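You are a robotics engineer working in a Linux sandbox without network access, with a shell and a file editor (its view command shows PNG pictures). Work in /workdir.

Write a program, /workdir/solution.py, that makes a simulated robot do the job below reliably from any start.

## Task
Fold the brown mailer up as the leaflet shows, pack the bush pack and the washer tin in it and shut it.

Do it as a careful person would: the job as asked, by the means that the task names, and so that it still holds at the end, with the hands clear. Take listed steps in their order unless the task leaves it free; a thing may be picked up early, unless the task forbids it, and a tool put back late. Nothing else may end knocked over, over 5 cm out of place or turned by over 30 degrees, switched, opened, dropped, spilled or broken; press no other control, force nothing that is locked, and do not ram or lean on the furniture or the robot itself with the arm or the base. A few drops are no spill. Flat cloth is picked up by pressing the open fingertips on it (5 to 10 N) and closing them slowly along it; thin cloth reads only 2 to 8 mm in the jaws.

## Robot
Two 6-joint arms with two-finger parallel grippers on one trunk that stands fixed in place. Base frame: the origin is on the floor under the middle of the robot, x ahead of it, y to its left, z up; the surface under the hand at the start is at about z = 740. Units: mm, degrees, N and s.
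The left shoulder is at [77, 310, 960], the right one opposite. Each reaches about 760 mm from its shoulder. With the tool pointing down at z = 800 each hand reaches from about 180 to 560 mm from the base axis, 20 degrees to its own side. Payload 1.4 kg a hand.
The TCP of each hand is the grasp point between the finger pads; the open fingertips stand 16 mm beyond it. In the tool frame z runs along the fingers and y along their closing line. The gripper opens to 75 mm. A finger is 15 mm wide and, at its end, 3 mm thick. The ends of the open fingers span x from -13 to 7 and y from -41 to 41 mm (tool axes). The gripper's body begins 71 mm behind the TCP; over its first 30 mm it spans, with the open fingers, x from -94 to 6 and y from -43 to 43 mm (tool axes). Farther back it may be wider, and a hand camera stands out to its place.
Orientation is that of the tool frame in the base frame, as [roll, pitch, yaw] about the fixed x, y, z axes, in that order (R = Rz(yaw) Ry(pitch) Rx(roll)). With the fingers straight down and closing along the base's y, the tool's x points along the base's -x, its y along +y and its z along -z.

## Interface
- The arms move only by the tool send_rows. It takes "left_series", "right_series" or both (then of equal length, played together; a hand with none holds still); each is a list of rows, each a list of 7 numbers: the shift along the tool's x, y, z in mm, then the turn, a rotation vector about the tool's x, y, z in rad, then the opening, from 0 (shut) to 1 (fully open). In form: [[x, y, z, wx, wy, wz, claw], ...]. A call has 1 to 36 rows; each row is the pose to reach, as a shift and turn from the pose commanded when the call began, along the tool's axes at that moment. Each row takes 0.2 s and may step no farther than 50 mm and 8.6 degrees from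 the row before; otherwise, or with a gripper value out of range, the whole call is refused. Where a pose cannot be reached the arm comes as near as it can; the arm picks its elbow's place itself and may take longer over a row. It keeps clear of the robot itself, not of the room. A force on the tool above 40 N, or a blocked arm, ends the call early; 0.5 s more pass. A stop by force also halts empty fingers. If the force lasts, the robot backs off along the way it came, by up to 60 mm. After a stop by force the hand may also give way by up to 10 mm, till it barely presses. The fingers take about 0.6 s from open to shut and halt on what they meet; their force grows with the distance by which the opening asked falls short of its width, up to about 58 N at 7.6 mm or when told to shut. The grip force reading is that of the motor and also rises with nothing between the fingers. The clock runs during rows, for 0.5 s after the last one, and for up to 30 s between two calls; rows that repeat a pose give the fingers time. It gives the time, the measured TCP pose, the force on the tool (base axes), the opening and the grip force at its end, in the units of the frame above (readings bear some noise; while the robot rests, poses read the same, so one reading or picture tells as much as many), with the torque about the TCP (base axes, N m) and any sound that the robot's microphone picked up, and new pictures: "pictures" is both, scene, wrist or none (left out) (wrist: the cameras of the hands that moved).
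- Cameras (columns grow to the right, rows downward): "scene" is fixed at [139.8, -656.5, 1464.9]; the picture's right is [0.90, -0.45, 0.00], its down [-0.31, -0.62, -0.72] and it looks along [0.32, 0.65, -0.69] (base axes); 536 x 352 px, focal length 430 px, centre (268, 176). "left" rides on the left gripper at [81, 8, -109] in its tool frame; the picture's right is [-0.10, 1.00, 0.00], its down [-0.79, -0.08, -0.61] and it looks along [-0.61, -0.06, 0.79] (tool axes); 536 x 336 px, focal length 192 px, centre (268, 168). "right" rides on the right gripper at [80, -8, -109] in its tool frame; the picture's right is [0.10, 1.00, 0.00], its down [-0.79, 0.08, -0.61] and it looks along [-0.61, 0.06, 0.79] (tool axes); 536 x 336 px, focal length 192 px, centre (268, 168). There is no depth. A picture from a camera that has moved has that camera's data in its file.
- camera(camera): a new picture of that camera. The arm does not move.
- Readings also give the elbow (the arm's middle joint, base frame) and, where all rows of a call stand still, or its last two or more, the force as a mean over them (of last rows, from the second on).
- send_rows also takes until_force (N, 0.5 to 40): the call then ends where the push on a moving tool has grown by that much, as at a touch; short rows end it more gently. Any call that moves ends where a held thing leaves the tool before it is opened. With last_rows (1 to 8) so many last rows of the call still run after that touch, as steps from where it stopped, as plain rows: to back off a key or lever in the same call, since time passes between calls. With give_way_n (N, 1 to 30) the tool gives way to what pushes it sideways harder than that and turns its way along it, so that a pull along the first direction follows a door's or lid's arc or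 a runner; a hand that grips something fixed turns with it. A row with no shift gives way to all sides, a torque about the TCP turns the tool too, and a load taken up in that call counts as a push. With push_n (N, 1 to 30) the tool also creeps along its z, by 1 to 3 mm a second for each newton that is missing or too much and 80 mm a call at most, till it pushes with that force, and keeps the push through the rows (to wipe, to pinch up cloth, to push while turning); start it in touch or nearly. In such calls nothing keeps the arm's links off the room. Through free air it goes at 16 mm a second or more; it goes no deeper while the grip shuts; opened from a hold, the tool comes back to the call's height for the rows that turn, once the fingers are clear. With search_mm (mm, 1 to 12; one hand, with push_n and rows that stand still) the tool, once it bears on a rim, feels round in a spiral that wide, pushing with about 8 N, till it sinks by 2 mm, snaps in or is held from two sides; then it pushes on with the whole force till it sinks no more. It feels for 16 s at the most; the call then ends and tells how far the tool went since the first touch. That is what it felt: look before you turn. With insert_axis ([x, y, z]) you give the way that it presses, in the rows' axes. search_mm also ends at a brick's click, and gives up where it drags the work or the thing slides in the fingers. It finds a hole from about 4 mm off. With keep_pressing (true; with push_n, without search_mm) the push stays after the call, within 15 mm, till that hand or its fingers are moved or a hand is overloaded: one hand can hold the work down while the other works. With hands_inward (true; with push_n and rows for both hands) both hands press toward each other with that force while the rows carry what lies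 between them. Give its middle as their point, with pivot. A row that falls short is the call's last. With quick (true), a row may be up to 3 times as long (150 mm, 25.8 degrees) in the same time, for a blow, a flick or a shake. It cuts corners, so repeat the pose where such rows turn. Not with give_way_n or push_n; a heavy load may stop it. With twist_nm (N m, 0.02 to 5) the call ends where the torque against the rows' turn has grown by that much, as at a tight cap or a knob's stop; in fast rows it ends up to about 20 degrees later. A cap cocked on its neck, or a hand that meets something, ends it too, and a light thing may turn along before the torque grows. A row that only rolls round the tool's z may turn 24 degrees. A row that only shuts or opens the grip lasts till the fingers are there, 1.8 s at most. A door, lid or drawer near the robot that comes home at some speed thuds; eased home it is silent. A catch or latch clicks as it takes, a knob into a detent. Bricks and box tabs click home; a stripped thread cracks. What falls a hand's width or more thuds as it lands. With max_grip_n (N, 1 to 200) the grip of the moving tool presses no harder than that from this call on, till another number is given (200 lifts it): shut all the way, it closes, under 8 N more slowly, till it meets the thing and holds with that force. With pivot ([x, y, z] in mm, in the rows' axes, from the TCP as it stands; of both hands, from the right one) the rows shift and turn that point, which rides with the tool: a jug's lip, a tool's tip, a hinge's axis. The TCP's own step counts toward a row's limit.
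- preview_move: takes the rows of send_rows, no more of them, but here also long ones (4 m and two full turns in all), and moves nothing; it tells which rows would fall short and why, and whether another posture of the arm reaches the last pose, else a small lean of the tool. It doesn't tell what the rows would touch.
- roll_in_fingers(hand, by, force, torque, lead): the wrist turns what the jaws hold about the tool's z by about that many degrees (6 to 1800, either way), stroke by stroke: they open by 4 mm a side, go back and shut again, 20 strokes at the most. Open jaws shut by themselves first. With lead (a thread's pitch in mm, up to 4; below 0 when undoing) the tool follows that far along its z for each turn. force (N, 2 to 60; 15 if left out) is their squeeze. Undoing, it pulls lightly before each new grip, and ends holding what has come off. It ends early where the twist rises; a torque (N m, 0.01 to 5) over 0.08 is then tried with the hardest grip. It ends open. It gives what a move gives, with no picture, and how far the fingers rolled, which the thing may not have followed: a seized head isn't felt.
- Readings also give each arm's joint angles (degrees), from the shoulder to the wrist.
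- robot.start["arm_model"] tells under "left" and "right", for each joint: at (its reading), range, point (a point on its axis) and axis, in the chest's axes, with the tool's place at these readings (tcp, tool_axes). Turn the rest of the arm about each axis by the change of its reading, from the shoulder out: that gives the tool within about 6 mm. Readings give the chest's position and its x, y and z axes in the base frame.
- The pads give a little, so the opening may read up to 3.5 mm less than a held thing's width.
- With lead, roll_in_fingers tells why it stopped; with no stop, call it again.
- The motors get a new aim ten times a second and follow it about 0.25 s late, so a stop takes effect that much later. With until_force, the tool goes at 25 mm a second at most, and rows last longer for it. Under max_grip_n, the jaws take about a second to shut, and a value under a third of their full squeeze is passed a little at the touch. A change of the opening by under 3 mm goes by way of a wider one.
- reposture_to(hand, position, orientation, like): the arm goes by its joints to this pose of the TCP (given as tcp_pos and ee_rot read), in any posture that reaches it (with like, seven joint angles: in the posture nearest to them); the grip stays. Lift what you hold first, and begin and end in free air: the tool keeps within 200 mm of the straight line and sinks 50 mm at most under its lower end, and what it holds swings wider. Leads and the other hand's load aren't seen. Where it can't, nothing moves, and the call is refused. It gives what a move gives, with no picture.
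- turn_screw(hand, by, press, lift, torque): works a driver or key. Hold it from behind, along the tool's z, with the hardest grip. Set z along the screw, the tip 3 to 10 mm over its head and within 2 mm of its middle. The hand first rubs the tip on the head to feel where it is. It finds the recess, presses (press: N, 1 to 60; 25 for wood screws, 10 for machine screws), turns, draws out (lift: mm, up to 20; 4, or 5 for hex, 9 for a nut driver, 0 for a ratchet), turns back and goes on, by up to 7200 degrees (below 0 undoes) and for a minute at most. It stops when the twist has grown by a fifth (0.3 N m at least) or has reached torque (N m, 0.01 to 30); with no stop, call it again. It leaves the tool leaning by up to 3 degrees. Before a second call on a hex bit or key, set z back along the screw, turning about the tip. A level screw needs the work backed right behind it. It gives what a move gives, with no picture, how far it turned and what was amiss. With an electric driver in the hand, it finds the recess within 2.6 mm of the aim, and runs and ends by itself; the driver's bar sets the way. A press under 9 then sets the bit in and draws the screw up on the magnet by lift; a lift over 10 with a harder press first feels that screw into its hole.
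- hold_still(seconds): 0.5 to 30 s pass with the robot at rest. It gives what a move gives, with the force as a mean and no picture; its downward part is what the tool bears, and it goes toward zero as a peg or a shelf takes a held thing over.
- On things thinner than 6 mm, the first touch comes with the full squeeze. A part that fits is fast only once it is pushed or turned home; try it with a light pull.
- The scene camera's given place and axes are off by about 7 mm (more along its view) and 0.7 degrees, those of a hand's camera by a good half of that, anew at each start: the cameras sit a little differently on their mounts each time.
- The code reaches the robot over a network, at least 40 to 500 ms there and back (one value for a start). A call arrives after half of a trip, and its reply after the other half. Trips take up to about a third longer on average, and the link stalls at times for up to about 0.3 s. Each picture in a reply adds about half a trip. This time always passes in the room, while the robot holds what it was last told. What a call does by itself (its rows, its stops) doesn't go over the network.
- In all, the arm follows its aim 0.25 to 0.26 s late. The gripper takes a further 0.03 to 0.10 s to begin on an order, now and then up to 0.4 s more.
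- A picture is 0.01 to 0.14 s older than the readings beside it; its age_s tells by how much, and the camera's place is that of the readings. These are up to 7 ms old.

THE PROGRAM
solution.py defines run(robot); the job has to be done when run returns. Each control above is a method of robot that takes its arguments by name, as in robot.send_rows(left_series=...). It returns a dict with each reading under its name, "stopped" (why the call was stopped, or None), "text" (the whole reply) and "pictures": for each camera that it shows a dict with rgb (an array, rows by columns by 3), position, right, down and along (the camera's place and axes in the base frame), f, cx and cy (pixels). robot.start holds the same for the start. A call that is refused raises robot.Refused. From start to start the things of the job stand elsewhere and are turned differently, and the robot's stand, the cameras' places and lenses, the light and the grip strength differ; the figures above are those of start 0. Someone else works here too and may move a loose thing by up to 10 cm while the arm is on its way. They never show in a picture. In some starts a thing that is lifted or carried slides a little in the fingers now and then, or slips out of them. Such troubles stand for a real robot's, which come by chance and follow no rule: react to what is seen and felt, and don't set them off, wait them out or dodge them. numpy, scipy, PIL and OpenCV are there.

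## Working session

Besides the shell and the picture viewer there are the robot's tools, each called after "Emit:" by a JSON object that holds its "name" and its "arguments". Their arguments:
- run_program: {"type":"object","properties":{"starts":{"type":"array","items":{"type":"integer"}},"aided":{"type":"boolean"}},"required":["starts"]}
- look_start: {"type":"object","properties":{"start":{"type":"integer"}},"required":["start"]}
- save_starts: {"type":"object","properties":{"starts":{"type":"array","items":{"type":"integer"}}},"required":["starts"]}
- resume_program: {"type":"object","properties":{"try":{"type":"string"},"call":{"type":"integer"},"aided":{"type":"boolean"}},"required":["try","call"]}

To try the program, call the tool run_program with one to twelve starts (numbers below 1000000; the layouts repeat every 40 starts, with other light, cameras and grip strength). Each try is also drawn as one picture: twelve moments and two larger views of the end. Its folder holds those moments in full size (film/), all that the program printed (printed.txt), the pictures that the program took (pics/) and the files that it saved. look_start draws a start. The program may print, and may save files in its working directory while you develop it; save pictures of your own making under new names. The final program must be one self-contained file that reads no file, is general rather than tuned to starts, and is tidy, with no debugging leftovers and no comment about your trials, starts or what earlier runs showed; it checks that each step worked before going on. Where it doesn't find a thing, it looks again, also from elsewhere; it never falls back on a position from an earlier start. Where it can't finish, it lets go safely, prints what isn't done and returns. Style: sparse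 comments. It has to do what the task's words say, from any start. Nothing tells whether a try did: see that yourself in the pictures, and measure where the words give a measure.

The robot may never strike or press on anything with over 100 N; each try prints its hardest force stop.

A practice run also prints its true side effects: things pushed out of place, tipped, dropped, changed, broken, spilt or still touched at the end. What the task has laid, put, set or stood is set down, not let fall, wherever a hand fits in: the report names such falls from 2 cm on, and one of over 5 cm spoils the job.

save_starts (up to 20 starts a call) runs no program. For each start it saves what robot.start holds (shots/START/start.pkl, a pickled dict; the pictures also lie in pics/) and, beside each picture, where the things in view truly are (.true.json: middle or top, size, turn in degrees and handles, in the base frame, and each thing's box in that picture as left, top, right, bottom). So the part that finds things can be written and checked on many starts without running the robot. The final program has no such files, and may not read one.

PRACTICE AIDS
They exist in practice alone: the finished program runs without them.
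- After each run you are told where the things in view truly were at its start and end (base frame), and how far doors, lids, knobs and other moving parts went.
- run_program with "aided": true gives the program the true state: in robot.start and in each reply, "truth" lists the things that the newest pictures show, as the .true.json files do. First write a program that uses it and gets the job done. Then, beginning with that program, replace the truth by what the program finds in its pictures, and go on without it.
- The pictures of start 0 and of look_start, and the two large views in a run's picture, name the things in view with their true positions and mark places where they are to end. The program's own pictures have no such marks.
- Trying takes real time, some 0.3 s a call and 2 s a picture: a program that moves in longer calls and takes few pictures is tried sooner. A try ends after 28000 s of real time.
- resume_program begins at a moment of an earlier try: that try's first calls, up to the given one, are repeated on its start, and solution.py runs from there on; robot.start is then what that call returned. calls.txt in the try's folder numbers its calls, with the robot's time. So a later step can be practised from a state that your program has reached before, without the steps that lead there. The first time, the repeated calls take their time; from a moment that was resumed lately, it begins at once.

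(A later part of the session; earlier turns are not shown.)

Emit:
{"name": "run_program", "arguments": {"starts": [271,262,241,244,256,246,272,250,311,251,265,276]}}

```text
start 271: the program ran to its end; ended at 1070 s after 555 calls; force stops 0; side effects: none; picture: runs/076_start271/film.png
truly, at the start (base frame, mm): brown mailer middle [396.0, 80.0, 741.0], turned 139.0 degrees; bush pack middle [411.0, 294.0, 750.0], turned 4.0 degrees; brown mailer inside top [393.0, 77.0, 743.0], turned 139.0 degrees; washer tin middle [391.0, -323.0, 749.0], turned -137.0 degrees; brown mailer right front ear middle [370.0, 215.0, 741.0], turned to -0.0 degrees (shut 90.0, open 0.0); brown mailer left lid wing middle [359.0, -116.0, 741.0], turned to 0.0 degrees (shut 90.0, open 0.0); brown mailer lid middle [283.0, -49.0, 741.0], turned to -0.0 degrees (shut 90.0, open 0.0); brown mailer right outer wall middle [305.0, 160.0, 741.0], turned to -0.0 degrees (shut 90.0, open 0.0); brown mailer right wall top middle [278.0, 183.0, 741.0], turned to 0.0 degrees (shut 90.0, open 0.0); brown mailer tuck flap middle [229.0, -110.0, 741.0], turned to -0.0 degrees (shut 90.0, open 0.0); brown mailer back wall middle [339.0, 15.0, 741.0], turned to -0.0 degrees (shut 90.0, open 0.0); brown mailer right inner wall middle [252.0, 207.0, 741.0], turned to 0.0 degrees (shut 90.0, open 0.0); brown mailer left back ear middle [421.0, -56.0, 741.0], turned to 0.0 degrees (shut 90.0, open 0.0); brown mailer front wall middle [453.0, 144.0, 741.0], turned to 0.0 degrees (shut 90.0, open 0.0); brown mailer right back ear middle [258.0, 88.0, 741.0], turned to 0.0 degrees (shut 90.0, open 0.0); brown mailer right lid wing middle [207.0, 18.0, 741.0], turned to 0.0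 degrees (shut 90.0, open 0.0)
truly, at the end (base frame, mm): brown mailer right wall top middle [347.0, -91.0, 807.0], turned to 80.3 degrees (shut 90.0, open 0.0); brown mailer left wall top middle [347.0, 79.0, 807.0], turned to 80.1 degrees (shut 90.0, open 0.0); brown mailer right outer wall middle [347.0, -94.0, 774.0], turned to 89.6 degrees (shut 90.0, open 0.0); brown mailer right front ear middle [317.0, -91.0, 773.0], turned to 89.5 degrees (shut 90.0, open 0.0); brown mailer right inner wall middle [347.0, -87.0, 776.0], turned to 99.0 degrees (shut 90.0, open 0.0); brown mailer left outer wall middle [347.0, 83.0, 774.0], turned to 89.6 degrees (shut 90.0, open 0.0); brown mailer left inner wall middle [347.0, 76.0, 776.0], turned to 99.1 degrees (shut 90.0, open 0.0); sealing sleeve middle [323.0, 510.0, 749.0], turned -90.0 degrees; test nipple middle [392.0, 530.0, 766.0], turned -90.0 degrees; test nipple middle [440.0, 530.0, 766.0], turned -90.0 degrees; nipple holder middle [440.0, 530.0, 750.0], turned -90.0 degrees; brown mailer lid middle [350.0, -6.0, 804.0], turned to 93.5 degrees (shut 90.0, open 0.0); test nipple middle [488.0, 530.0, 766.0], turned -90.0 degrees; sealing sleeve middle [319.0, 570.0, 749.0], turned -90.0 degrees; brown mailer front wall middle [293.0, -6.0, 774.0], turned to 89.1 degrees (shut 90.0, open 0.0); brown mailer tuck flap middle [297.0, -6.0, 773.0], turned to 85.9 degrees (shut 90.0, open 0.0)
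truly, parts that move: brown mailer right front ear turns from 90 (shut) to 0 (open) degrees: -0 at the start, -28.2 to 161.9 on the way, 89.5 at the end; brown mailer left lid wing turns from 90 (shut) to 0 (open) degrees: 0 at the start, 0 to 156 on the way, 92.3 at the end; brown mailer lid turns from 90 (shut) to 0 (open) degrees: -0 at the start, -1.6 to 93.7 on the way, 93.5 at the end; brown mailer right outer wall turns from 90 (shut) to 0 (open) degrees: -0 at the start, -0 to 90.4 on the way, 89.6 at the end; brown mailer right wall top turns from 90 (shut) to 0 (open) degrees: 0 at the start, 0 to 99.1 on the way, 80.3 at the end; brown mailer tuck flap turns from 90 (shut) to 0 (open) degrees: -0 at the start, -0 to 119.6 on the way, 85.9 at the end; brown mailer back wall turns from 90 (shut) to 0 (open) degrees: -0 at the start, -0 to 150.8 on the way, 89 at the end; brown mailer right inner wall turns from 90 (shut) to 0 (open) degrees: 0 at the start, 0 to 107.8 on the way, 99 at the end
The mailer is folded, packed and shut.

start 262: the program ran to its end; ended at 1138 s after 552 calls; force stops 0; side effects: none; picture: runs/076_start262/film.png
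truly, at the start (base frame, mm): brown mailer middle [332.0, -12.0, 741.0], turned -161.0 degrees; bush pack middle [410.0, 193.0, 750.0], turned 14.0 degrees; brown mailer inside top [333.0, -16.0, 743.0], turned -161.0 degrees; washer tin middle [256.0, -363.0, 749.0], turned 156.0 degrees; brown mailer lid middle [388.0, -174.0, 741.0], turned to -0.0 degrees (shut 90.0, open 0.0); brown mailer back wall middle [360.0, -94.0, 741.0], turned to -0.0 degrees (shut 90.0, open 0.0); brown mailer right lid wing middle [292.0, -207.0, 741.0], turned to 0.0 degrees (shut 90.0, open 0.0); brown mailer tuck flap middle [414.0, -251.0, 741.0], turned to -0.0 degrees (shut 90.0, open 0.0); brown mailer right back ear middle [257.0, -128.0, 741.0], turned to 0.0 degrees (shut 90.0, open 0.0); brown mailer left lid wing middle [483.0, -141.0, 741.0], turned to 0.0 degrees (shut 90.0, open 0.0); blanking slide middle [391.0, 515.0, 799.0], turned -90.0 degrees; sealing sleeve middle [323.0, 410.0, 749.0], turned -90.0 degrees; sealing sleeve middle [319.0, 470.0, 749.0], turned -90.0 degrees; test nipple middle [392.0, 430.0, 766.0], turned -90.0 degrees; brown mailer left back ear middle [463.0, -57.0, 741.0], turned to 0.0 degrees (shut 90.0, open 0.0); blanking slide middle [439.0, 515.0, 799.0], turned -90.0 degrees
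truly, at the end (base frame, mm): test nipple middle [392.0, 430.0, 766.0], turned -90.0 degrees; sealing sleeve middle [323.0, 410.0, 749.0], turned -90.0 degrees; test nipple middle [440.0, 430.0, 766.0], turned -90.0 degrees; brown mailer left wall top middle [361.0, 65.0, 807.0], turned to 82.6 degrees (shut 90.0, open 0.0); brown mailer right wall top middle [343.0, -105.0, 807.0], turned to 79.5 degrees (shut 90.0, open 0.0); nipple holder middle [440.0, 430.0, 750.0], turned -90.0 degrees; test nipple middle [488.0, 430.0, 766.0], turned -90.0 degrees; blanking slide middle [391.0, 515.0, 799.0], turned -90.0 degrees; sealing sleeve middle [319.0, 470.0, 749.0], turned -90.0 degrees; brown mailer left outer wall middle [362.0, 68.0, 774.0], turned to 89.6 degrees (shut 90.0, open 0.0); brown mailer right outer wall middle [342.0, -108.0, 774.0], turned to 89.7 degrees (shut 90.0, open 0.0); brown mailer left inner wall middle [361.0, 61.0, 775.0], turned to 96.7 degrees (shut 90.0, open 0.0); brown mailer right inner wall middle [343.0, -101.0, 776.0], turned to 99.7 degrees (shut 90.0, open 0.0); blanking slide middle [439.0, 515.0, 799.0], turned -90.0 degrees; blanking slide middle [487.0, 515.0, 799.0], turned -90.0 degrees; slide holder middle [440.0, 515.0, 755.0], turned -90.0 degrees
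truly, parts that move: brown mailer lid turns from 90 (shut) to 0 (open) degrees: -0 at the start, -1.6 to 91.4 on the way, 91.3 at the end; brown mailer back wall turns from 90 (shut) to 0 (open) degrees: -0 at the start, -0 to 147.6 on the way, 91.2 at the end; brown mailer right lid wing turns from 90 (shut) to 0 (open) degrees: 0 at the start, 0 to 161 on the way, 94.9 at the end; brown mailer tuck flap turns from 90 (shut) to 0 (open) degrees: -0 at the start, -0 to 120.3 on the way, 88.3 at the end; brown mailer right back ear turns from 90 (shut) to 0 (open) degrees: 0 at the start, -27.4 to 152.8 on the way, 89.5 at the end; brown mailer left lid wing turns from 90 (shut) to 0 (open) degrees: 0 at the start, 0 to 161.2 on the way, 95.2 at the end; brown mailer left back ear turns from 90 (shut) to 0 (open) degrees: 0 at the start, -27.4 to 158.4 on the way, 89.5 at the end; brown mailer right outer wall turns from 90 (shut) to 0 (open) degrees: -0 at the start, -0 to 90.4 on the way, 89.7 at the end
The mailer is folded, packed and shut.

start 241: the program ran to its end; ended at 1028 s after 574 calls; force stops 0; side effects: none; picture: runs/076_start241/film.png
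truly, at the start (base frame, mm): brown mailer middle [284.0, -111.0, 741.0], turned -134.0 degrees; bush pack middle [222.0, 126.0, 750.0], turned -102.0 degrees; brown mailer inside top [287.0, -113.0, 743.0], turned -134.0 degrees; washer tin middle [271.0, -397.0, 749.0], turned -153.0 degrees; brown mailer left front ear middle [299.0, 27.0, 741.0], turned to -0.0 degrees (shut 90.0, open 0.0); brown mailer front wall middle [222.0, -51.0, 741.0], turned to 0.0 degrees (shut 90.0, open 0.0); brown mailer right lid wing middle [337.0, -303.0, 741.0], turned to 0.0 degrees (shut 90.0, open 0.0); brown mailer right back ear middle [270.0, -248.0, 741.0], turned to 0.0 degrees (shut 90.0, open 0.0); brown mailer left outer wall middle [368.0, -24.0, 741.0], turned to -0.0 degrees (shut 90.0, open 0.0); brown mailer left wall top middle [393.0, 2.0, 741.0], turned to 0.0 degrees (shut 90.0, open 0.0); brown mailer left inner wall middle [418.0, 27.0, 741.0], turned to 0.0 degrees (shut 90.0, open 0.0); brown mailer right inner wall middle [151.0, -249.0, 741.0], turned to 0.0 degrees (shut 90.0, open 0.0); brown mailer right wall top middle [175.0, -223.0, 741.0], turned to 0.0 degrees (shut 90.0, open 0.0); brown mailer right outer wall middle [200.0, -198.0, 741.0], turned to -0.0 degrees (shut 90.0, open 0.0); brown mailer left back ear middle [421.0, -92.0, 741.0], turned to 0.0 degrees (shut 90.0, open 0.0); brown mailer lid middle [407.0, -230.0, 741.0], turned to -0.0 degrees (shut 90.0, open 0.0)
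truly, at the end (base frame, mm): test nipple middle [342.0, 380.0, 766.0], turned -90.0 degrees; test nipple middle [390.0, 380.0, 766.0], turned -90.0 degrees; sealing sleeve middle [273.0, 360.0, 749.0], turned -90.0 degrees; blanking slide middle [341.0, 465.0, 799.0], turned -90.0 degrees; nipple holder middle [390.0, 380.0, 750.0], turned -90.0 degrees; test nipple middle [438.0, 380.0, 766.0], turned -90.0 degrees; blanking slide middle [389.0, 465.0, 799.0], turned -90.0 degrees; blanking slide middle [437.0, 465.0, 799.0], turned -90.0 degrees; brown mailer right wall top middle [323.0, -91.0, 807.0], turned to 82.8 degrees (shut 90.0, open 0.0); brown mailer left wall top middle [328.0, 80.0, 807.0], turned to 79.8 degrees (shut 90.0, open 0.0); slide holder middle [390.0, 465.0, 755.0], turned -90.0 degrees; brown mailer right outer wall middle [323.0, -94.0, 774.0], turned to 89.6 degrees (shut 90.0, open 0.0); brown mailer left outer wall middle [328.0, 83.0, 774.0], turned to 89.7 degrees (shut 90.0, open 0.0); brown mailer right inner wall middle [323.0, -87.0, 775.0], turned to 96.5 degrees (shut 90.0, open 0.0); brown mailer right lid wing middle [325.0, -81.0, 780.0], turned to 93.0 degrees (shut 90.0, open 0.0); brown mailer left inner wall middle [328.0, 76.0, 776.0], turned to 99.5 degrees (shut 90.0, open 0.0)
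truly, parts that move: brown mailer left front ear turns from 90 (shut) to 0 (open) degrees: -0 at the start, -10.6 to 157.1 on the way, 89.5 at the end; brown mailer front wall turns from 90 (shut) to 0 (open) degrees: 0 at the start, 0 to 141.6 on the way, 89.1 at the end; brown mailer right lid wing turns from 90 (shut) to 0 (open) degrees: 0 at the start, 0 to 157.7 on the way, 93 at the end; brown mailer right back ear turns from 90 (shut) to 0 (open) degrees: 0 at the start, -34 to 154.5 on the way, 89.5 at the end; brown mailer left outer wall turns from 90 (shut) to 0 (open) degrees: -0 at the start, -0.4 to 90.4 on the way, 89.7 at the end; brown mailer left wall top turns from 90 (shut) to 0 (open) degrees: 0 at the start, -0.5 to 98.6 on the way, 79.8 at the end; brown mailer left inner wall turns from 90 (shut) to 0 (open) degrees: 0 at the start, 0 to 117.5 on the way, 99.5 at the end; brown mailer right inner wall turns from 90 (shut) to 0 (open) degrees: 0 at the start, 0 to 120.4 on the way, 96.5 at the end
The mailer is folded, packed and shut.

start 244: the program ran to its end; ended at 1120 s after 546 calls; force stops 0; side effects: none; picture: runs/076_start244/film.png
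truly, at the start (base frame, mm): brown mailer middle [393.0, 182.0, 741.0], turned -166.0 degrees; bush pack middle [536.0, 402.0, 750.0], turned 158.0 degrees; brown mailer inside top [394.0, 178.0, 743.0], turned -166.0 degrees; washer tin middle [515.0, -189.0, 749.0], turned -135.0 degrees; sealing sleeve middle [319.0, 620.0, 749.0], turned -90.0 degrees; sealing sleeve middle [323.0, 560.0, 749.0], turned -90.0 degrees; blanking slide middle [391.0, 665.0, 799.0], turned -90.0 degrees; sealing sleeve middle [323.0, 680.0, 749.0], turned -90.0 degrees; test nipple middle [392.0, 580.0, 766.0], turned -90.0 degrees; blanking slide middle [439.0, 665.0, 799.0], turned -90.0 degrees; test nipple middle [440.0, 580.0, 766.0], turned -90.0 degrees; nipple holder middle [440.0, 580.0, 750.0], turned -90.0 degrees; slide holder middle [440.0, 665.0, 755.0], turned -90.0 degrees; blanking slide middle [487.0, 665.0, 799.0], turned -90.0 degrees; test nipple middle [488.0, 580.0, 766.0], turned -90.0 degrees; clamp bar middle [280.0, 910.0, 746.0], turned -90.0 degrees
truly, at the end (base frame, mm): brown mailer left wall top middle [363.0, 72.0, 807.0], turned to 79.9 degrees (shut 90.0, open 0.0); brown mailer right wall top middle [365.0, -98.0, 807.0], turned to 81.9 degrees (shut 90.0, open 0.0); brown mailer left outer wall middle [363.0, 75.0, 774.0], turned to 89.7 degrees (shut 90.0, open 0.0); brown mailer right outer wall middle [365.0, -102.0, 774.0], turned to 89.6 degrees (shut 90.0, open 0.0); brown mailer left inner wall middle [363.0, 68.0, 776.0], turned to 99.4 degrees (shut 90.0, open 0.0); brown mailer right inner wall middle [365.0, -94.0, 776.0], turned to 97.4 degrees (shut 90.0, open 0.0); brown mailer lid middle [364.0, -13.0, 804.0], turned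 to 91.3 degrees (shut 90.0, open 0.0); sealing sleeve middle [323.0, 560.0, 749.0], turned -90.0 degrees; test nipple middle [392.0, 580.0, 766.0], turned -90.0 degrees; brown mailer front wall middle [309.0, -14.0, 774.0], turned to 89.1 degrees (shut 90.0, open 0.0); test nipple middle [440.0, 580.0, 766.0], turned -90.0 degrees; nipple holder middle [440.0, 580.0, 750.0], turned -90.0 degrees; test nipple middle [488.0, 580.0, 766.0], turned -90.0 degrees; sealing sleeve middle [319.0, 620.0, 749.0], turned -90.0 degrees; blanking slide middle [391.0, 665.0, 799.0], turned -90.0 degrees; blanking slide middle [439.0, 665.0, 799.0], turned -90.0 degrees
truly, parts that move: brown mailer front wall turns from 90 (shut) to 0 (open) degrees: 0 at the start, -0.1 to 146.7 on the way, 89.1 at the end; brown mailer right front ear turns from 90 (shut) to 0 (open) degrees: -0 at the start, -23.8 to 161.5 on the way, 89.5 at the end; brown mailer left front ear turns from 90 (shut) to 0 (open) degrees: -0 at the start, -23.8 to 161.2 on the way, 89.5 at the end; brown mailer right outer wall turns from 90 (shut) to 0 (open) degrees: -0 at the start, -0 to 90.4 on the way, 89.6 at the end; brown mailer right wall top turns from 90 (shut) to 0 (open) degrees: 0 at the start, 0 to 99.2 on the way, 81.9 at the end; brown mailer left outer wall turns from 90 (shut) to 0 (open) degrees: -0 at the start, -0.3 to 90.5 on the way, 89.7 at the end; brown mailer right inner wall turns from 90 (shut) to 0 (open) degrees: 0 at the start, 0 to 120.9 on the way, 97.4 at the end; brown mailer back wall turns from 90 (shut) to 0 (open) degrees: -0 at the start, -0 to 149.6 on the way, 91.2 at the end
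The mailer is folded, packed and shut.

start 256: the program ran to its end; ended at 1236 s after 589 calls; force stops 1, the hardest at 40 N; side effects: none; picture: runs/076_start256/film.png
truly, at the start (base frame, mm): brown mailer middle [350.0, -84.0, 741.0], turned -17.0 degrees; bush pack middle [433.0, 222.0, 750.0], turned -28.0 degrees; brown mailer inside top [352.0, -80.0, 743.0], turned -17.0 degrees; washer tin middle [454.0, -382.0, 749.0], turned -115.0 degrees; brown mailer front wall middle [325.0, -166.0, 741.0], turned to 0.0 degrees (shut 90.0, open 0.0); brown mailer right front ear middle [429.0, -197.0, 741.0], turned to -0.0 degrees (shut 90.0, open 0.0); brown mailer left back ear middle [271.0, 29.0, 741.0], turned to 0.0 degrees (shut 90.0, open 0.0); brown mailer left front ear middle [221.0, -134.0, 741.0], turned to -0.0 degrees (shut 90.0, open 0.0); brown mailer left lid wing middle [304.0, 109.0, 741.0], turned to 0.0 degrees (shut 90.0, open 0.0); brown mailer right outer wall middle [466.0, -120.0, 741.0], turned to -0.0 degrees (shut 90.0, open 0.0); brown mailer left outer wall middle [235.0, -49.0, 741.0], turned to -0.0 degrees (shut 90.0, open 0.0); brown mailer left wall top middle [200.0, -38.0, 741.0], turned to -0.0 degrees (shut 90.0, open 0.0); brown mailer back wall middle [376.0, -1.0, 741.0], turned to -0.0 degrees (shut 90.0, open 0.0); brown mailer left inner wall middle [167.0, -28.0, 741.0], turned to -0.0 degrees (shut 90.0, open 0.0); brown mailer right wall top middle [500.0, -130.0, 741.0], turned to 0.0 degrees (shut 90.0, open 0.0); brown mailer lid middle [401.0, 80.0, 741.0], turned to -0.0 degrees (shut 90.0, open 0.0)
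truly, at the end (base frame, mm): sealing sleeve middle [323.0, 410.0, 749.0], turned -90.0 degrees; test nipple middle [392.0, 430.0, 766.0], turned -90.0 degrees; test nipple middle [440.0, 430.0, 766.0], turned -90.0 degrees; sealing sleeve middle [319.0, 470.0, 749.0], turned -90.0 degrees; blanking slide middle [391.0, 515.0, 799.0], turned -90.0 degrees; brown mailer left wall top middle [363.0, 95.0, 807.0], turned to 83.3 degrees (shut 90.0, open 0.0); nipple holder middle [440.0, 430.0, 750.0], turned -90.0 degrees; brown mailer right wall top middle [365.0, -76.0, 807.0], turned to 85.1 degrees (shut 90.0, open 0.0); test nipple middle [488.0, 430.0, 766.0], turned -90.0 degrees; blanking slide middle [439.0, 515.0, 799.0], turned -90.0 degrees; brown mailer left outer wall middle [363.0, 98.0, 774.0], turned to 89.6 degrees (shut 90.0, open 0.0); brown mailer right outer wall middle [365.0, -79.0, 774.0], turned to 89.6 degrees (shut 90.0, open 0.0); brown mailer left inner wall middle [363.0, 91.0, 775.0], turned to 96.1 degrees (shut 90.0, open 0.0); brown mailer right inner wall middle [365.0, -72.0, 775.0], turned to 94.2 degrees (shut 90.0, open 0.0); blanking slide middle [487.0, 515.0, 799.0], turned -90.0 degrees; sealing sleeve middle [323.0, 530.0, 749.0], turned -90.0 degrees
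truly, parts that move: brown mailer front wall turns from 90 (shut) to 0 (open) degrees: 0 at the start, 0 to 148.5 on the way, 89.1 at the end; brown mailer right front ear turns from 90 (shut) to 0 (open) degrees: -0 at the start, -27.8 to 161.8 on the way, 89.5 at the end; brown mailer left back ear turns from 90 (shut) to 0 (open) degrees: 0 at the start, -40.9 to 155.9 on the way, 89.5 at the end; brown mailer left front ear turns from 90 (shut) to 0 (open) degrees: -0 at the start, -27.8 to 161.6 on the way, 89.5 at the end; brown mailer left lid wing turns from 90 (shut) to 0 (open) degrees: 0 at the start, 0 to 158.9 on the way, 93.8 at the end; brown mailer right outer wall turns from 90 (shut) to 0 (open) degrees: -0 at the start, -0 to 90.4 on the way, 89.6 at the end; brown mailer left outer wall turns from 90 (shut) to 0 (open) degrees: -0 at the start, -0.3 to 90.4 on the way, 89.6 at the end; brown mailer left wall top turns from 90 (shut) to 0 (open) degrees: -0 at the start, -0.6 to 99 on the way, 83.3 at the end
While trying to lift the front wall: stopped in row 14 (right hand): the force on the tool passed its limit at 40 N (the readings are from after the stop); the commanded pose is now the measured one
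The mailer is folded, packed and shut.

start 246: the program ran to its end; ended at 1049 s after 536 calls; force stops 0; side effects: none; picture: runs/076_start246/film.png
truly, at the start (base frame, mm): brown mailer middle [345.0, -164.0, 741.0], turned -9.0 degrees; bush pack middle [417.0, 262.0, 750.0], turned -114.0 degrees; brown mailer inside top [345.0, -161.0, 743.0], turned -9.0 degrees; washer tin middle [368.0, -505.0, 749.0], turned 47.0 degrees; blanking slide middle [341.0, 465.0, 799.0], turned -90.0 degrees; test nipple middle [342.0, 380.0, 766.0], turned -90.0 degrees; blanking slide middle [389.0, 465.0, 799.0], turned -90.0 degrees; test nipple middle [390.0, 380.0, 766.0], turned -90.0 degrees; sealing sleeve middle [273.0, 360.0, 749.0], turned -90.0 degrees; sealing sleeve middle [269.0, 420.0, 749.0], turned -90.0 degrees; nipple holder middle [390.0, 380.0, 750.0], turned -90.0 degrees; blanking slide middle [437.0, 465.0, 799.0], turned -90.0 degrees; test nipple middle [438.0, 380.0, 766.0], turned -90.0 degrees; sealing sleeve middle [273.0, 480.0, 749.0], turned -90.0 degrees; slide holder middle [390.0, 465.0, 755.0], turned -90.0 degrees; brown mailer left front ear middle [224.0, -231.0, 741.0], turned to -0.0 degrees (shut 90.0, open 0.0)
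truly, at the end (base frame, mm): test nipple middle [342.0, 380.0, 766.0], turned -90.0 degrees; test nipple middle [390.0, 380.0, 766.0], turned -90.0 degrees; sealing sleeve middle [273.0, 360.0, 749.0], turned -90.0 degrees; blanking slide middle [341.0, 465.0, 799.0], turned -90.0 degrees; nipple holder middle [390.0, 380.0, 750.0], turned -90.0 degrees; blanking slide middle [389.0, 465.0, 799.0], turned -90.0 degrees; test nipple middle [438.0, 380.0, 766.0], turned -90.0 degrees; sealing sleeve middle [269.0, 420.0, 749.0], turned -90.0 degrees; blanking slide middle [437.0, 465.0, 799.0], turned -90.0 degrees; brown mailer right wall top middle [344.0, -88.0, 807.0], turned to 80.0 degrees (shut 90.0, open 0.0); brown mailer left wall top middle [354.0, 82.0, 807.0], turned to 79.8 degrees (shut 90.0, open 0.0); slide holder middle [390.0, 465.0, 755.0], turned -90.0 degrees; sealing sleeve middle [273.0, 480.0, 749.0], turned -90.0 degrees; brown mailer right outer wall middle [344.0, -91.0, 774.0], turned to 89.6 degrees (shut 90.0, open 0.0); brown mailer left outer wall middle [354.0, 85.0, 774.0], turned to 89.6 degrees (shut 90.0, open 0.0); brown mailer left front ear middle [322.0, 84.0, 774.0], turned to 89.5 degrees (shut 90.0, open 0.0)
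truly, parts that move: brown mailer left front ear turns from 90 (shut) to 0 (open) degrees: -0 at the start, -27.8 to 161.5 on the way, 89.5 at the end; brown mailer front wall turns from 90 (shut) to 0 (open) degrees: 0 at the start, -0.1 to 148 on the way, 86.6 at the end; brown mailer right front ear turns from 90 (shut) to 0 (open) degrees: -0 at the start, -27.8 to 161.8 on the way, 89.5 at the end; brown mailer left outer wall turns from 90 (shut) to 0 (open) degrees: -0 at the start, -0.4 to 90.4 on the way, 89.6 at the end; brown mailer right outer wall turns from 90 (shut) to 0 (open) degrees: -0 at the start, -0 to 90.4 on the way, 89.6 at the end; brown mailer right wall top turns from 90 (shut) to 0 (open) degrees: 0 at the start, -0.1 to 98.7 on the way, 80 at the end; brown mailer right inner wall turns from 90 (shut) to 0 (open) degrees: 0 at the start, 0 to 112.8 on the way, 99.3 at the end; brown mailer right back ear turns from 90 (shut) to 0 (open) degrees: 0 at the start, -32.9 to 155 on the way, 89.5 at the end
The mailer is folded, packed and shut.

start 272: the program ran to its end; ended at 1178 s after 533 calls; force stops 0; side effects: none; picture: runs/076_start272/film.png
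truly, at the start (base frame, mm): brown mailer middle [450.0, -125.0, 741.0], turned 24.0 degrees; bush pack middle [443.0, 304.0, 750.0], turned 71.0 degrees; brown mailer inside top [449.0, -121.0, 743.0], turned 24.0 degrees; washer tin middle [427.0, -416.0, 749.0], turned -143.0 degrees; sealing sleeve middle [473.0, 460.0, 749.0], turned -90.0 degrees; sealing sleeve middle [469.0, 520.0, 749.0], turned -90.0 degrees; blanking slide middle [541.0, 565.0, 799.0], turned -90.0 degrees; sealing sleeve middle [473.0, 580.0, 749.0], turned -90.0 degrees; test nipple middle [542.0, 480.0, 766.0], turned -90.0 degrees; blanking slide middle [589.0, 565.0, 799.0], turned -90.0 degrees; test nipple middle [590.0, 480.0, 766.0], turned -90.0 degrees; nipple holder middle [590.0, 480.0, 750.0], turned -90.0 degrees; slide holder middle [590.0, 565.0, 755.0], turned -90.0 degrees; blanking slide middle [637.0, 565.0, 799.0], turned -90.0 degrees; test nipple middle [638.0, 480.0, 766.0], turned -90.0 degrees; clamp bar middle [430.0, 810.0, 746.0], turned -90.0 degrees
truly, at the end (base frame, mm): brown mailer left wall top middle [370.0, 94.0, 807.0], turned to 79.8 degrees (shut 90.0, open 0.0); brown mailer right wall top middle [378.0, -77.0, 807.0], turned to 79.7 degrees (shut 90.0, open 0.0); brown mailer left outer wall middle [370.0, 97.0, 774.0], turned to 89.7 degrees (shut 90.0, open 0.0); brown mailer left inner wall middle [370.0, 90.0, 776.0], turned to 99.4 degrees (shut 90.0, open 0.0); brown mailer right outer wall middle [378.0, -80.0, 774.0], turned to 89.7 degrees (shut 90.0, open 0.0); brown mailer right inner wall middle [378.0, -73.0, 776.0], turned to 99.6 degrees (shut 90.0, open 0.0); sealing sleeve middle [473.0, 460.0, 749.0], turned -90.0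 degrees; sealing sleeve middle [469.0, 520.0, 749.0], turned -90.0 degrees; test nipple middle [542.0, 480.0, 766.0], turned -90.0 degrees; brown mailer lid middle [374.0, 9.0, 804.0], turned to 91.4 degrees (shut 90.0, open 0.0); brown mailer front wall middle [320.0, 6.0, 774.0], turned to 89.1 degrees (shut 90.0, open 0.0); blanking slide middle [541.0, 565.0, 799.0], turned -90.0 degrees; test nipple middle [590.0, 480.0, 766.0], turned -90.0 degrees; sealing sleeve middle [473.0, 580.0, 749.0], turned -90.0 degrees; nipple holder middle [590.0, 480.0, 750.0], turned -90.0 degrees; blanking slide middle [589.0, 565.0, 799.0], turned -90.0 degrees
truly, parts that move: brown mailer left front ear turns from 90 (shut) to 0 (open) degrees: -0 at the start, -24.4 to 161.8 on the way, 89.5 at the end; brown mailer left inner wall turns from 90 (shut) to 0 (open) degrees: -0 at the start, -0 to 112.4 on the way, 99.4 at the end; brown mailer left wall top turns from 90 (shut) to 0 (open) degrees: -0 at the start, -0.7 to 98.8 on the way, 79.8 at the end; brown mailer left outer wall turns from 90 (shut) to 0 (open) degrees: -0 at the start, -0.4 to 90.5 on the way, 89.7 at the end; brown mailer front wall turns from 90 (shut) to 0 (open) degrees: -0 at the start, -0.2 to 146.9 on the way, 89.1 at the end; brown mailer tuck flap turns from 90 (shut) to 0 (open) degrees: -0 at the start, -0.1 to 121.4 on the way, 88.2 at the end; brown mailer left back ear turns from 90 (shut) to 0 (open) degrees: 0 at the start, -30.3 to 158.7 on the way, 89.5 at the end; brown mailer right lid wing turns from 90 (shut) to 0 (open) degrees: 0 at the start, 0 to 160.7 on the way, 94.9 at the end
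While trying to move the bush pack out of the way: the bush pack is not where it was
The mailer is folded, packed and shut.

start 250: the program ran to its end; ended at 1115 s after 586 calls; force stops 1, the hardest at 40 N; side effects: none; picture: runs/076_start250/film.png
truly, at the start (base frame, mm): brown mailer middle [490.0, -133.0, 741.0], turned 135.0 degrees; bush pack middle [318.0, 158.0, 750.0], turned 127.0 degrees; brown mailer inside top [487.0, -135.0, 743.0], turned 135.0 degrees; washer tin middle [517.0, -446.0, 749.0], turned -19.0 degrees; brown mailer right inner wall middle [353.0, 3.0, 741.0], turned to 0.0 degrees (shut 90.0, open 0.0); brown mailer right wall top middle [378.0, -22.0, 741.0], turned to 0.0 degrees (shut 90.0, open 0.0); brown mailer right outer wall middle [404.0, -47.0, 741.0], turned to -0.0 degrees (shut 90.0, open 0.0); brown mailer right back ear middle [352.0, -117.0, 741.0], turned to 0.0 degrees (shut 90.0, open 0.0); brown mailer right front ear middle [472.0, 4.0, 741.0], turned to -0.0 degrees (shut 90.0, open 0.0); brown mailer right lid wing middle [297.0, -183.0, 741.0], turned to 0.0 degrees (shut 90.0, open 0.0); brown mailer back wall middle [429.0, -194.0, 741.0], turned to -0.0 degrees (shut 90.0, open 0.0); brown mailer tuck flap middle [312.0, -312.0, 741.0], turned to -0.0 degrees (shut 90.0, open 0.0); brown mailer front wall middle [550.0, -71.0, 741.0], turned to 0.0 degrees (shut 90.0, open 0.0); brown mailer lid middle [369.0, -254.0, 741.0], turned to -0.0 degrees (shut 90.0, open 0.0); brown mailer left lid wing middle [441.0, -325.0, 741.0], turned to 0.0 degrees (shut 90.0, open 0.0); brown mailer left back ear middle [507.0, -270.0, 741.0], turned to 0.0 degrees (shut 90.0, open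 0.0)
truly, at the end (base frame, mm): sealing sleeve middle [373.0, 410.0, 749.0], turned -90.0 degrees; test nipple middle [442.0, 430.0, 766.0], turned -90.0 degrees; sealing sleeve middle [369.0, 470.0, 749.0], turned -90.0 degrees; brown mailer right wall top middle [365.0, -74.0, 807.0], turned to 79.9 degrees (shut 90.0, open 0.0); brown mailer left wall top middle [365.0, 96.0, 807.0], turned to 80.0 degrees (shut 90.0, open 0.0); test nipple middle [490.0, 430.0, 766.0], turned -90.0 degrees; blanking slide middle [441.0, 515.0, 799.0], turned -90.0 degrees; brown mailer right outer wall middle [365.0, -78.0, 774.0], turned to 89.7 degrees (shut 90.0, open 0.0); brown mailer left outer wall middle [365.0, 99.0, 774.0], turned to 89.7 degrees (shut 90.0, open 0.0); nipple holder middle [490.0, 430.0, 750.0], turned -90.0 degrees; brown mailer right inner wall middle [365.0, -71.0, 776.0], turned to 99.4 degrees (shut 90.0, open 0.0); brown mailer left inner wall middle [365.0, 92.0, 776.0], turned to 99.3 degrees (shut 90.0, open 0.0); blanking slide middle [489.0, 515.0, 799.0], turned -90.0 degrees; sealing sleeve middle [373.0, 530.0, 749.0], turned -90.0 degrees; test nipple middle [538.0, 430.0, 766.0], turned -90.0 degrees; blanking slide middle [537.0, 515.0, 799.0], turned -90.0 degrees
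truly, parts that move: brown mailer right inner wall turns from 90 (shut) to 0 (open) degrees: 0 at the start, 0 to 116.3 on the way, 99.4 at the end; brown mailer right wall top turns from 90 (shut) to 0 (open) degrees: 0 at the start, -0.1 to 98.2 on the way, 79.9 at the end; brown mailer right outer wall turns from 90 (shut) to 0 (open) degrees: -0 at the start, -0 to 90.4 on the way, 89.7 at the end; brown mailer right back ear turns from 90 (shut) to 0 (open) degrees: 0 at the start, -31.5 to 152 on the way, 89.5 at the end; brown mailer right front ear turns from 90 (shut) to 0 (open) degrees: -0 at the start, -26 to 161.5 on the way, 89.5 at the end; brown mailer right lid wing turns from 90 (shut) to 0 (open) degrees: 0 at the start, 0 to 159.3 on the way, 94 at the end; brown mailer back wall turns from 90 (shut) to 0 (open) degrees: -0 at the start, -0.1 to 149.1 on the way, 90.6 at the end; brown mailer tuck flap turns from 90 (shut) to 0 (open) degrees: -0 at the start, -0 to 118.2 on the way, 87.6 at the end
While trying to lift the front wall: stopped in row 1 (right hand): the force on the tool passed its limit at 40 N (the readings are from after the stop); the commanded pose is now the measured one
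The mailer is folded, packed and shut.

start 311: the program ran to its end; ended at 1061 s after 606 calls; force stops 1, the hardest at 40 N; side effects: none; picture: runs/076_start311/film.png
truly, at the start (base frame, mm): brown mailer middle [396.0, 80.0, 741.0], turned 139.0 degrees; bush pack middle [411.0, 294.0, 750.0], turned 4.0 degrees; brown mailer inside top [393.0, 77.0, 743.0], turned 139.0 degrees; washer tin middle [391.0, -323.0, 749.0], turned -137.0 degrees; brown mailer tuck flap middle [229.0, -110.0, 741.0], turned to -0.0 degrees (shut 90.0, open 0.0); brown mailer lid middle [283.0, -49.0, 741.0], turned to -0.0 degrees (shut 90.0, open 0.0); sealing sleeve middle [323.0, 510.0, 749.0], turned -90.0 degrees; brown mailer left lid wing middle [359.0, -116.0, 741.0], turned to 0.0 degrees (shut 90.0, open 0.0); sealing sleeve middle [319.0, 570.0, 749.0], turned -90.0 degrees; brown mailer right lid wing middle [207.0, 18.0, 741.0], turned to 0.0 degrees (shut 90.0, open 0.0); blanking slide middle [391.0, 615.0, 799.0], turned -90.0 degrees; test nipple middle [392.0, 530.0, 766.0], turned -90.0 degrees; brown mailer back wall middle [339.0, 15.0, 741.0], turned to -0.0 degrees (shut 90.0, open 0.0); sealing sleeve middle [323.0, 630.0, 749.0], turned -90.0 degrees; brown mailer left back ear middle [421.0, -56.0, 741.0], turned to 0.0 degrees (shut 90.0, open 0.0); blanking slide middle [439.0, 615.0, 799.0], turned -90.0 degrees
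truly, at the end (base frame, mm): brown mailer right wall top middle [342.0, -91.0, 807.0], turned to 81.7 degrees (shut 90.0, open 0.0); brown mailer left wall top middle [351.0, 79.0, 807.0], turned to 79.9 degrees (shut 90.0, open 0.0); brown mailer right outer wall middle [341.0, -95.0, 774.0], turned to 89.6 degrees (shut 90.0, open 0.0); brown mailer right inner wall middle [342.0, -88.0, 776.0], turned to 97.6 degrees (shut 90.0, open 0.0); brown mailer left outer wall middle [351.0, 82.0, 774.0], turned to 89.7 degrees (shut 90.0, open 0.0); brown mailer left inner wall middle [351.0, 75.0, 776.0], turned to 99.4 degrees (shut 90.0, open 0.0); sealing sleeve middle [323.0, 510.0, 749.0], turned -90.0 degrees; test nipple middle [392.0, 530.0, 766.0], turned -90.0 degrees; test nipple middle [440.0, 530.0, 766.0], turned -90.0 degrees; nipple holder middle [440.0, 530.0, 750.0], turned -90.0 degrees; test nipple middle [488.0, 530.0, 766.0], turned -90.0 degrees; brown mailer lid middle [347.0, -6.0, 804.0], turned to 91.9 degrees (shut 90.0, open 0.0); sealing sleeve middle [319.0, 570.0, 749.0], turned -90.0 degrees; blanking slide middle [391.0, 615.0, 799.0], turned -90.0 degrees; brown mailer front wall middle [292.0, -3.0, 774.0], turned to 89.1 degrees (shut 90.0, open 0.0); brown mailer tuck flap middle [295.0, -4.0, 773.0], turned to 87.7 degrees (shut 90.0, open 0.0)
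truly, parts that move: brown mailer tuck flap turns from 90 (shut) to 0 (open) degrees: -0 at the start, -0 to 119.9 on the way, 87.7 at the end; brown mailer lid turns from 90 (shut) to 0 (open) degrees: -0 at the start, -1.8 to 92 on the way, 91.9 at the end; brown mailer left lid wing turns from 90 (shut) to 0 (open) degrees: 0 at the start, 0 to 156.1 on the way, 92.5 at the end; brown mailer right lid wing turns from 90 (shut) to 0 (open) degrees: 0 at the start, 0 to 156.9 on the way, 92.4 at the end; brown mailer back wall turns from 90 (shut) to 0 (open) degrees: -0 at the start, -0 to 149.2 on the way, 90.7 at the end; brown mailer left back ear turns from 90 (shut) to 0 (open) degrees: 0 at the start, -31.9 to 154.2 on the way, 89.5 at the end; brown mailer right front ear turns from 90 (shut) to 0 (open) degrees: -0 at the start, -20 to 161.4 on the way, 89.5 at the end; brown mailer right inner wall turns from 90 (shut) to 0 (open) degrees: 0 at the start, 0 to 121.3 on the way, 97.6 at the end
While trying to move the bush pack out of the way: stopped in row 7 (left hand): the held thing left the tool; the commanded pose is now the measured one
While trying to lift the front wall: stopped in row 1 (right hand): the force on the tool passed its limit at 40 N (the readings are from after the stop); the commanded pose is now the measured one
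The mailer is folded, packed and shut.

start 251: the program ran to its end; ended at 1147 s after 551 calls; force stops 0; side effects: none; picture: runs/076_start251/film.png
truly, at the start (base frame, mm): brown mailer middle [429.0, 74.0, 741.0], turned -138.0 degrees; bush pack middle [359.0, 296.0, 750.0], turned -64.0 degrees; brown mailer inside top [431.0, 71.0, 743.0], turned -138.0 degrees; washer tin middle [521.0, -303.0, 749.0], turned -68.0 degrees; brown mailer front wall middle [371.0, 139.0, 741.0], turned to 0.0 degrees (shut 90.0, open 0.0); brown mailer right front ear middle [291.0, 65.0, 741.0], turned to -0.0 degrees (shut 90.0, open 0.0); brown mailer left front ear middle [453.0, 210.0, 741.0], turned to -0.0 degrees (shut 90.0, open 0.0); brown mailer right outer wall middle [338.0, -6.0, 741.0], turned to -0.0 degrees (shut 90.0, open 0.0); brown mailer right wall top middle [312.0, -30.0, 741.0], turned to 0.0 degrees (shut 90.0, open 0.0); brown mailer right inner wall middle [285.0, -54.0, 741.0], turned to 0.0 degrees (shut 90.0, open 0.0); brown mailer left outer wall middle [519.0, 155.0, 741.0], turned to -0.0 degrees (shut 90.0, open 0.0); brown mailer back wall middle [486.0, 10.0, 741.0], turned to -0.0 degrees (shut 90.0, open 0.0); brown mailer left wall top middle [546.0, 179.0, 741.0], turned to 0.0 degrees (shut 90.0, open 0.0); brown mailer right back ear middle [404.0, -62.0, 741.0], turned to 0.0 degrees (shut 90.0, open 0.0); brown mailer left inner wall middle [572.0, 202.0, 741.0], turned to 0.0 degrees (shut 90.0, open 0.0); brown mailer left back ear middle [566.0, 83.0, 741.0], turned to 0.0 degrees (shut 90.0, open 0.0)
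truly, at the end (base frame, mm): brown mailer right wall top middle [343.0, -87.0, 807.0], turned to 84.4 degrees (shut 90.0, open 0.0); brown mailer left wall top middle [349.0, 83.0, 807.0], turned to 82.6 degrees (shut 90.0, open 0.0); brown mailer right outer wall middle [343.0, -91.0, 774.0], turned to 89.6 degrees (shut 90.0, open 0.0); brown mailer left outer wall middle [349.0, 86.0, 774.0], turned to 89.6 degrees (shut 90.0, open 0.0); brown mailer right inner wall middle [343.0, -84.0, 775.0], turned to 94.9 degrees (shut 90.0, open 0.0); brown mailer left inner wall middle [349.0, 79.0, 775.0], turned to 96.7 degrees (shut 90.0, open 0.0); sealing sleeve middle [423.0, 510.0, 749.0], turned -90.0 degrees; brown mailer lid middle [346.0, -2.0, 804.0], turned to 91.3 degrees (shut 90.0, open 0.0); test nipple middle [492.0, 530.0, 766.0], turned -90.0 degrees; sealing sleeve middle [419.0, 570.0, 749.0], turned -90.0 degrees; brown mailer front wall middle [292.0, 0.0, 774.0], turned to 89.1 degrees (shut 90.0, open 0.0); test nipple middle [540.0, 530.0, 766.0], turned -90.0 degrees; nipple holder middle [540.0, 530.0, 750.0], turned -90.0 degrees; blanking slide middle [491.0, 615.0, 799.0], turned -90.0 degrees; test nipple middle [588.0, 530.0, 766.0], turned -90.0 degrees; sealing sleeve middle [423.0, 630.0, 749.0], turned -90.0 degrees
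truly, parts that move: brown mailer front wall turns from 90 (shut) to 0 (open) degrees: 0 at the start, 0 to 145.1 on the way, 89.1 at the end; brown mailer right front ear turns from 90 (shut) to 0 (open) degrees: -0 at the start, -19.5 to 161.9 on the way, 89.5 at the end; brown mailer left front ear turns from 90 (shut) to 0 (open) degrees: -0 at the start, -19.5 to 161.5 on the way, 89.5 at the end; brown mailer right outer wall turns from 90 (shut) to 0 (open) degrees: -0 at the start, -0 to 90.4 on the way, 89.6 at the end; brown mailer right wall top turns from 90 (shut) to 0 (open) degrees: 0 at the start, 0 to 98.8 on the way, 84.4 at the end; brown mailer right inner wall turns from 90 (shut) to 0 (open) degrees: 0 at the start, -0.1 to 121.4 on the way, 94.9 at the end; brown mailer left outer wall turns from 90 (shut) to 0 (open) degrees: -0 at the start, -0.3 to 90.4 on the way, 89.6 at the end; brown mailer back wall turns from 90 (shut) to 0 (open) degrees: -0 at the start, -0.1 to 148.3 on the way, 91.2 at the end
The mailer is folded, packed and shut.

start 265: the program ran to its end; ended at 1278 s after 575 calls; force stops 0; side effects: none; picture: runs/076_start265/film.png
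truly, at the start (base frame, mm): brown mailer middle [419.0, 144.0, 741.0], turned -158.0 degrees; bush pack middle [445.0, 482.0, 750.0], turned 53.0 degrees; brown mailer inside top [421.0, 140.0, 743.0], turned -158.0 degrees; washer tin middle [393.0, -243.0, 749.0], turned 172.0 degrees; brown mailer right back ear middle [351.0, 24.0, 741.0], turned to 0.0 degrees (shut 90.0, open 0.0); brown mailer right inner wall middle [241.0, 71.0, 741.0], turned to 0.0 degrees (shut 90.0, open 0.0); brown mailer right wall top middle [274.0, 84.0, 741.0], turned to 0.0 degrees (shut 90.0, open 0.0); brown mailer right lid wing middle [391.0, -53.0, 741.0], turned to 0.0 degrees (shut 90.0, open 0.0); brown mailer right outer wall middle [307.0, 98.0, 741.0], turned to -0.0 degrees (shut 90.0, open 0.0); sealing sleeve middle [323.0, 560.0, 749.0], turned -90.0 degrees; brown mailer back wall middle [452.0, 63.0, 741.0], turned to -0.0 degrees (shut 90.0, open 0.0); brown mailer right front ear middle [286.0, 181.0, 741.0], turned to -0.0 degrees (shut 90.0, open 0.0); brown mailer lid middle [484.0, -15.0, 741.0], turned to -0.0 degrees (shut 90.0, open 0.0); sealing sleeve middle [319.0, 620.0, 749.0], turned -90.0 degrees; test nipple middle [392.0, 580.0, 766.0], turned -90.0 degrees; blanking slide middle [391.0, 665.0, 799.0], turned -90.0 degrees
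truly, at the end (base frame, mm): brown mailer right wall top middle [346.0, -94.0, 807.0], turned to 83.9 degrees (shut 90.0, open 0.0); brown mailer left wall top middle [361.0, 76.0, 807.0], turned to 82.9 degrees (shut 90.0, open 0.0); brown mailer right outer wall middle [345.0, -97.0, 774.0], turned to 89.6 degrees (shut 90.0, open 0.0); brown mailer left outer wall middle [362.0, 79.0, 774.0], turned to 89.6 degrees (shut 90.0, open 0.0); brown mailer right inner wall middle [346.0, -90.0, 775.0], turned to 95.5 degrees (shut 90.0, open 0.0); brown mailer left inner wall middle [361.0, 72.0, 775.0], turned to 96.4 degrees (shut 90.0, open 0.0); brown mailer lid middle [354.0, -9.0, 804.0], turned to 91.3 degrees (shut 90.0, open 0.0); brown mailer front wall middle [299.0, -4.0, 774.0], turned to 88.1 degrees (shut 90.0, open 0.0); brown mailer tuck flap middle [302.0, -4.0, 773.0], turned to 88.2 degrees (shut 90.0, open 0.0); test nipple middle [440.0, 580.0, 766.0], turned -90.0 degrees; nipple holder middle [440.0, 580.0, 750.0], turned -90.0 degrees; test nipple middle [488.0, 580.0, 766.0], turned -90.0 degrees; blanking slide middle [487.0, 665.0, 799.0], turned -90.0 degrees; slide holder middle [440.0, 665.0, 755.0], turned -90.0 degrees
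truly, parts that move: brown mailer right back ear turns from 90 (shut) to 0 (open) degrees: 0 at the start, -27 to 152.1 on the way, 89.5 at the end; brown mailer right inner wall turns from 90 (shut) to 0 (open) degrees: 0 at the start, 0 to 121 on the way, 95.5 at the end; brown mailer right wall top turns from 90 (shut) to 0 (open) degrees: 0 at the start, 0 to 98.9 on the way, 83.9 at the end; brown mailer right lid wing turns from 90 (shut) to 0 (open) degrees: 0 at the start, 0 to 161.8 on the way, 95.3 at the end; brown mailer right outer wall turns from 90 (shut) to 0 (open) degrees: -0 at the start, -0 to 90.4 on the way, 89.6 at the end; brown mailer back wall turns from 90 (shut) to 0 (open) degrees: -0 at the start, -0 to 147.5 on the way, 91.2 at the end; brown mailer right front ear turns from 90 (shut) to 0 (open) degrees: -0 at the start, -24.6 to 162 on the way, 89.5 at the end; brown mailer lid turns from 90 (shut) to 0 (open) degrees: -0 at the start, -1.7 to 91.4 on the way, 91.3 at the end
The mailer is folded, packed and shut.

start 276: the program ran to its end; ended at 1017 s after 541 calls; force stops 0; side effects: none; picture: runs/076_start276/film.png
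truly, at the start (base frame, mm): brown mailer middle [358.0, -69.0, 741.0], turned -33.0 degrees; bush pack middle [425.0, 271.0, 750.0], turned -76.0 degrees; brown mailer inside top [360.0, -66.0, 743.0], turned -33.0 degrees; washer tin middle [309.0, -300.0, 749.0], turned 120.0 degrees; brown mailer left back ear middle [313.0, 61.0, 741.0], turned to 0.0 degrees (shut 90.0, open 0.0); brown mailer left wall top middle [226.0, 16.0, 741.0], turned to -0.0 degrees (shut 90.0, open 0.0); brown mailer left outer wall middle [256.0, -4.0, 741.0], turned to -0.0 degrees (shut 90.0, open 0.0); brown mailer left inner wall middle [196.0, 35.0, 741.0], turned to 0.0 degrees (shut 90.0, open 0.0); brown mailer left lid wing middle [366.0, 130.0, 741.0], turned to 0.0 degrees (shut 90.0, open 0.0); brown mailer left front ear middle [221.0, -82.0, 741.0], turned to -0.0 degrees (shut 90.0, open 0.0); brown mailer back wall middle [405.0, 4.0, 741.0], turned to -0.0 degrees (shut 90.0, open 0.0); brown mailer lid middle [451.0, 75.0, 741.0], turned to -0.0 degrees (shut 90.0, open 0.0); brown mailer front wall middle [311.0, -142.0, 741.0], turned to 0.0 degrees (shut 90.0, open 0.0); brown mailer right front ear middle [403.0, -200.0, 741.0], turned to -0.0 degrees (shut 90.0, open 0.0); brown mailer tuck flap middle [495.0, 143.0, 741.0], turned to -0.0 degrees (shut 90.0, open 0.0); brown mailer right outer wall middle [460.0, -135.0, 741.0], turned to -0.0 degrees (shut 90.0, open 0.0)
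truly, at the end (base frame, mm): sealing sleeve middle [323.0, 410.0, 749.0], turned -90.0 degrees; test nipple middle [392.0, 430.0, 766.0], turned -90.0 degrees; test nipple middle [440.0, 430.0, 766.0], turned -90.0 degrees; brown mailer left wall top middle [356.0, 87.0, 807.0], turned to 84.0 degrees (shut 90.0, open 0.0); sealing sleeve middle [319.0, 470.0, 749.0], turned -90.0 degrees; brown mailer right wall top middle [351.0, -83.0, 807.0], turned to 83.6 degrees (shut 90.0, open 0.0); nipple holder middle [440.0, 430.0, 750.0], turned -90.0 degrees; blanking slide middle [391.0, 515.0, 799.0], turned -90.0 degrees; test nipple middle [488.0, 430.0, 766.0], turned -90.0 degrees; blanking slide middle [439.0, 515.0, 799.0], turned -90.0 degrees; brown mailer left outer wall middle [356.0, 91.0, 774.0], turned to 89.6 degrees (shut 90.0, open 0.0); brown mailer left front ear middle [322.0, 88.0, 775.0], turned to 89.5 degrees (shut 90.0, open 0.0); brown mailer right outer wall middle [350.0, -86.0, 774.0], turned to 89.6 degrees (shut 90.0, open 0.0); brown mailer right front ear middle [317.0, -82.0, 775.0], turned to 89.5 degrees (shut 90.0, open 0.0); brown mailer left inner wall middle [356.0, 84.0, 775.0], turned to 95.3 degrees (shut 90.0, open 0.0); brown mailer right inner wall middle [351.0, -79.0, 775.0], turned to 95.7 degrees (shut 90.0, open 0.0)
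truly, parts that move: brown mailer left back ear turns from 90 (shut) to 0 (open) degrees: 0 at the start, -30.4 to 156.4 on the way, 89.5 at the end; brown mailer left wall top turns from 90 (shut) to 0 (open) degrees: -0 at the start, -0.7 to 98 on the way, 84 at the end; brown mailer left outer wall turns from 90 (shut) to 0 (open) degrees: -0 at the start, -0.3 to 90.4 on the way, 89.6 at the end; brown mailer left inner wall turns from 90 (shut) to 0 (open) degrees: 0 at the start, 0 to 120.8 on the way, 95.3 at the end; brown mailer left lid wing turns from 90 (shut) to 0 (open) degrees: 0 at the start, 0 to 159.4 on the way, 94.2 at the end; brown mailer left front ear turns from 90 (shut) to 0 (open) degrees: -0 at the start, -27.8 to 162 on the way, 89.5 at the end; brown mailer back wall turns from 90 (shut) to 0 (open) degrees: -0 at the start, -0 to 148.8 on the way, 88.4 at the end; brown mailer lid turns from 90 (shut) to 0 (open) degrees: -0 at the start, -2.9 to 94.3 on the way, 94.1 at the end
The mailer is folded, packed and shut.
```

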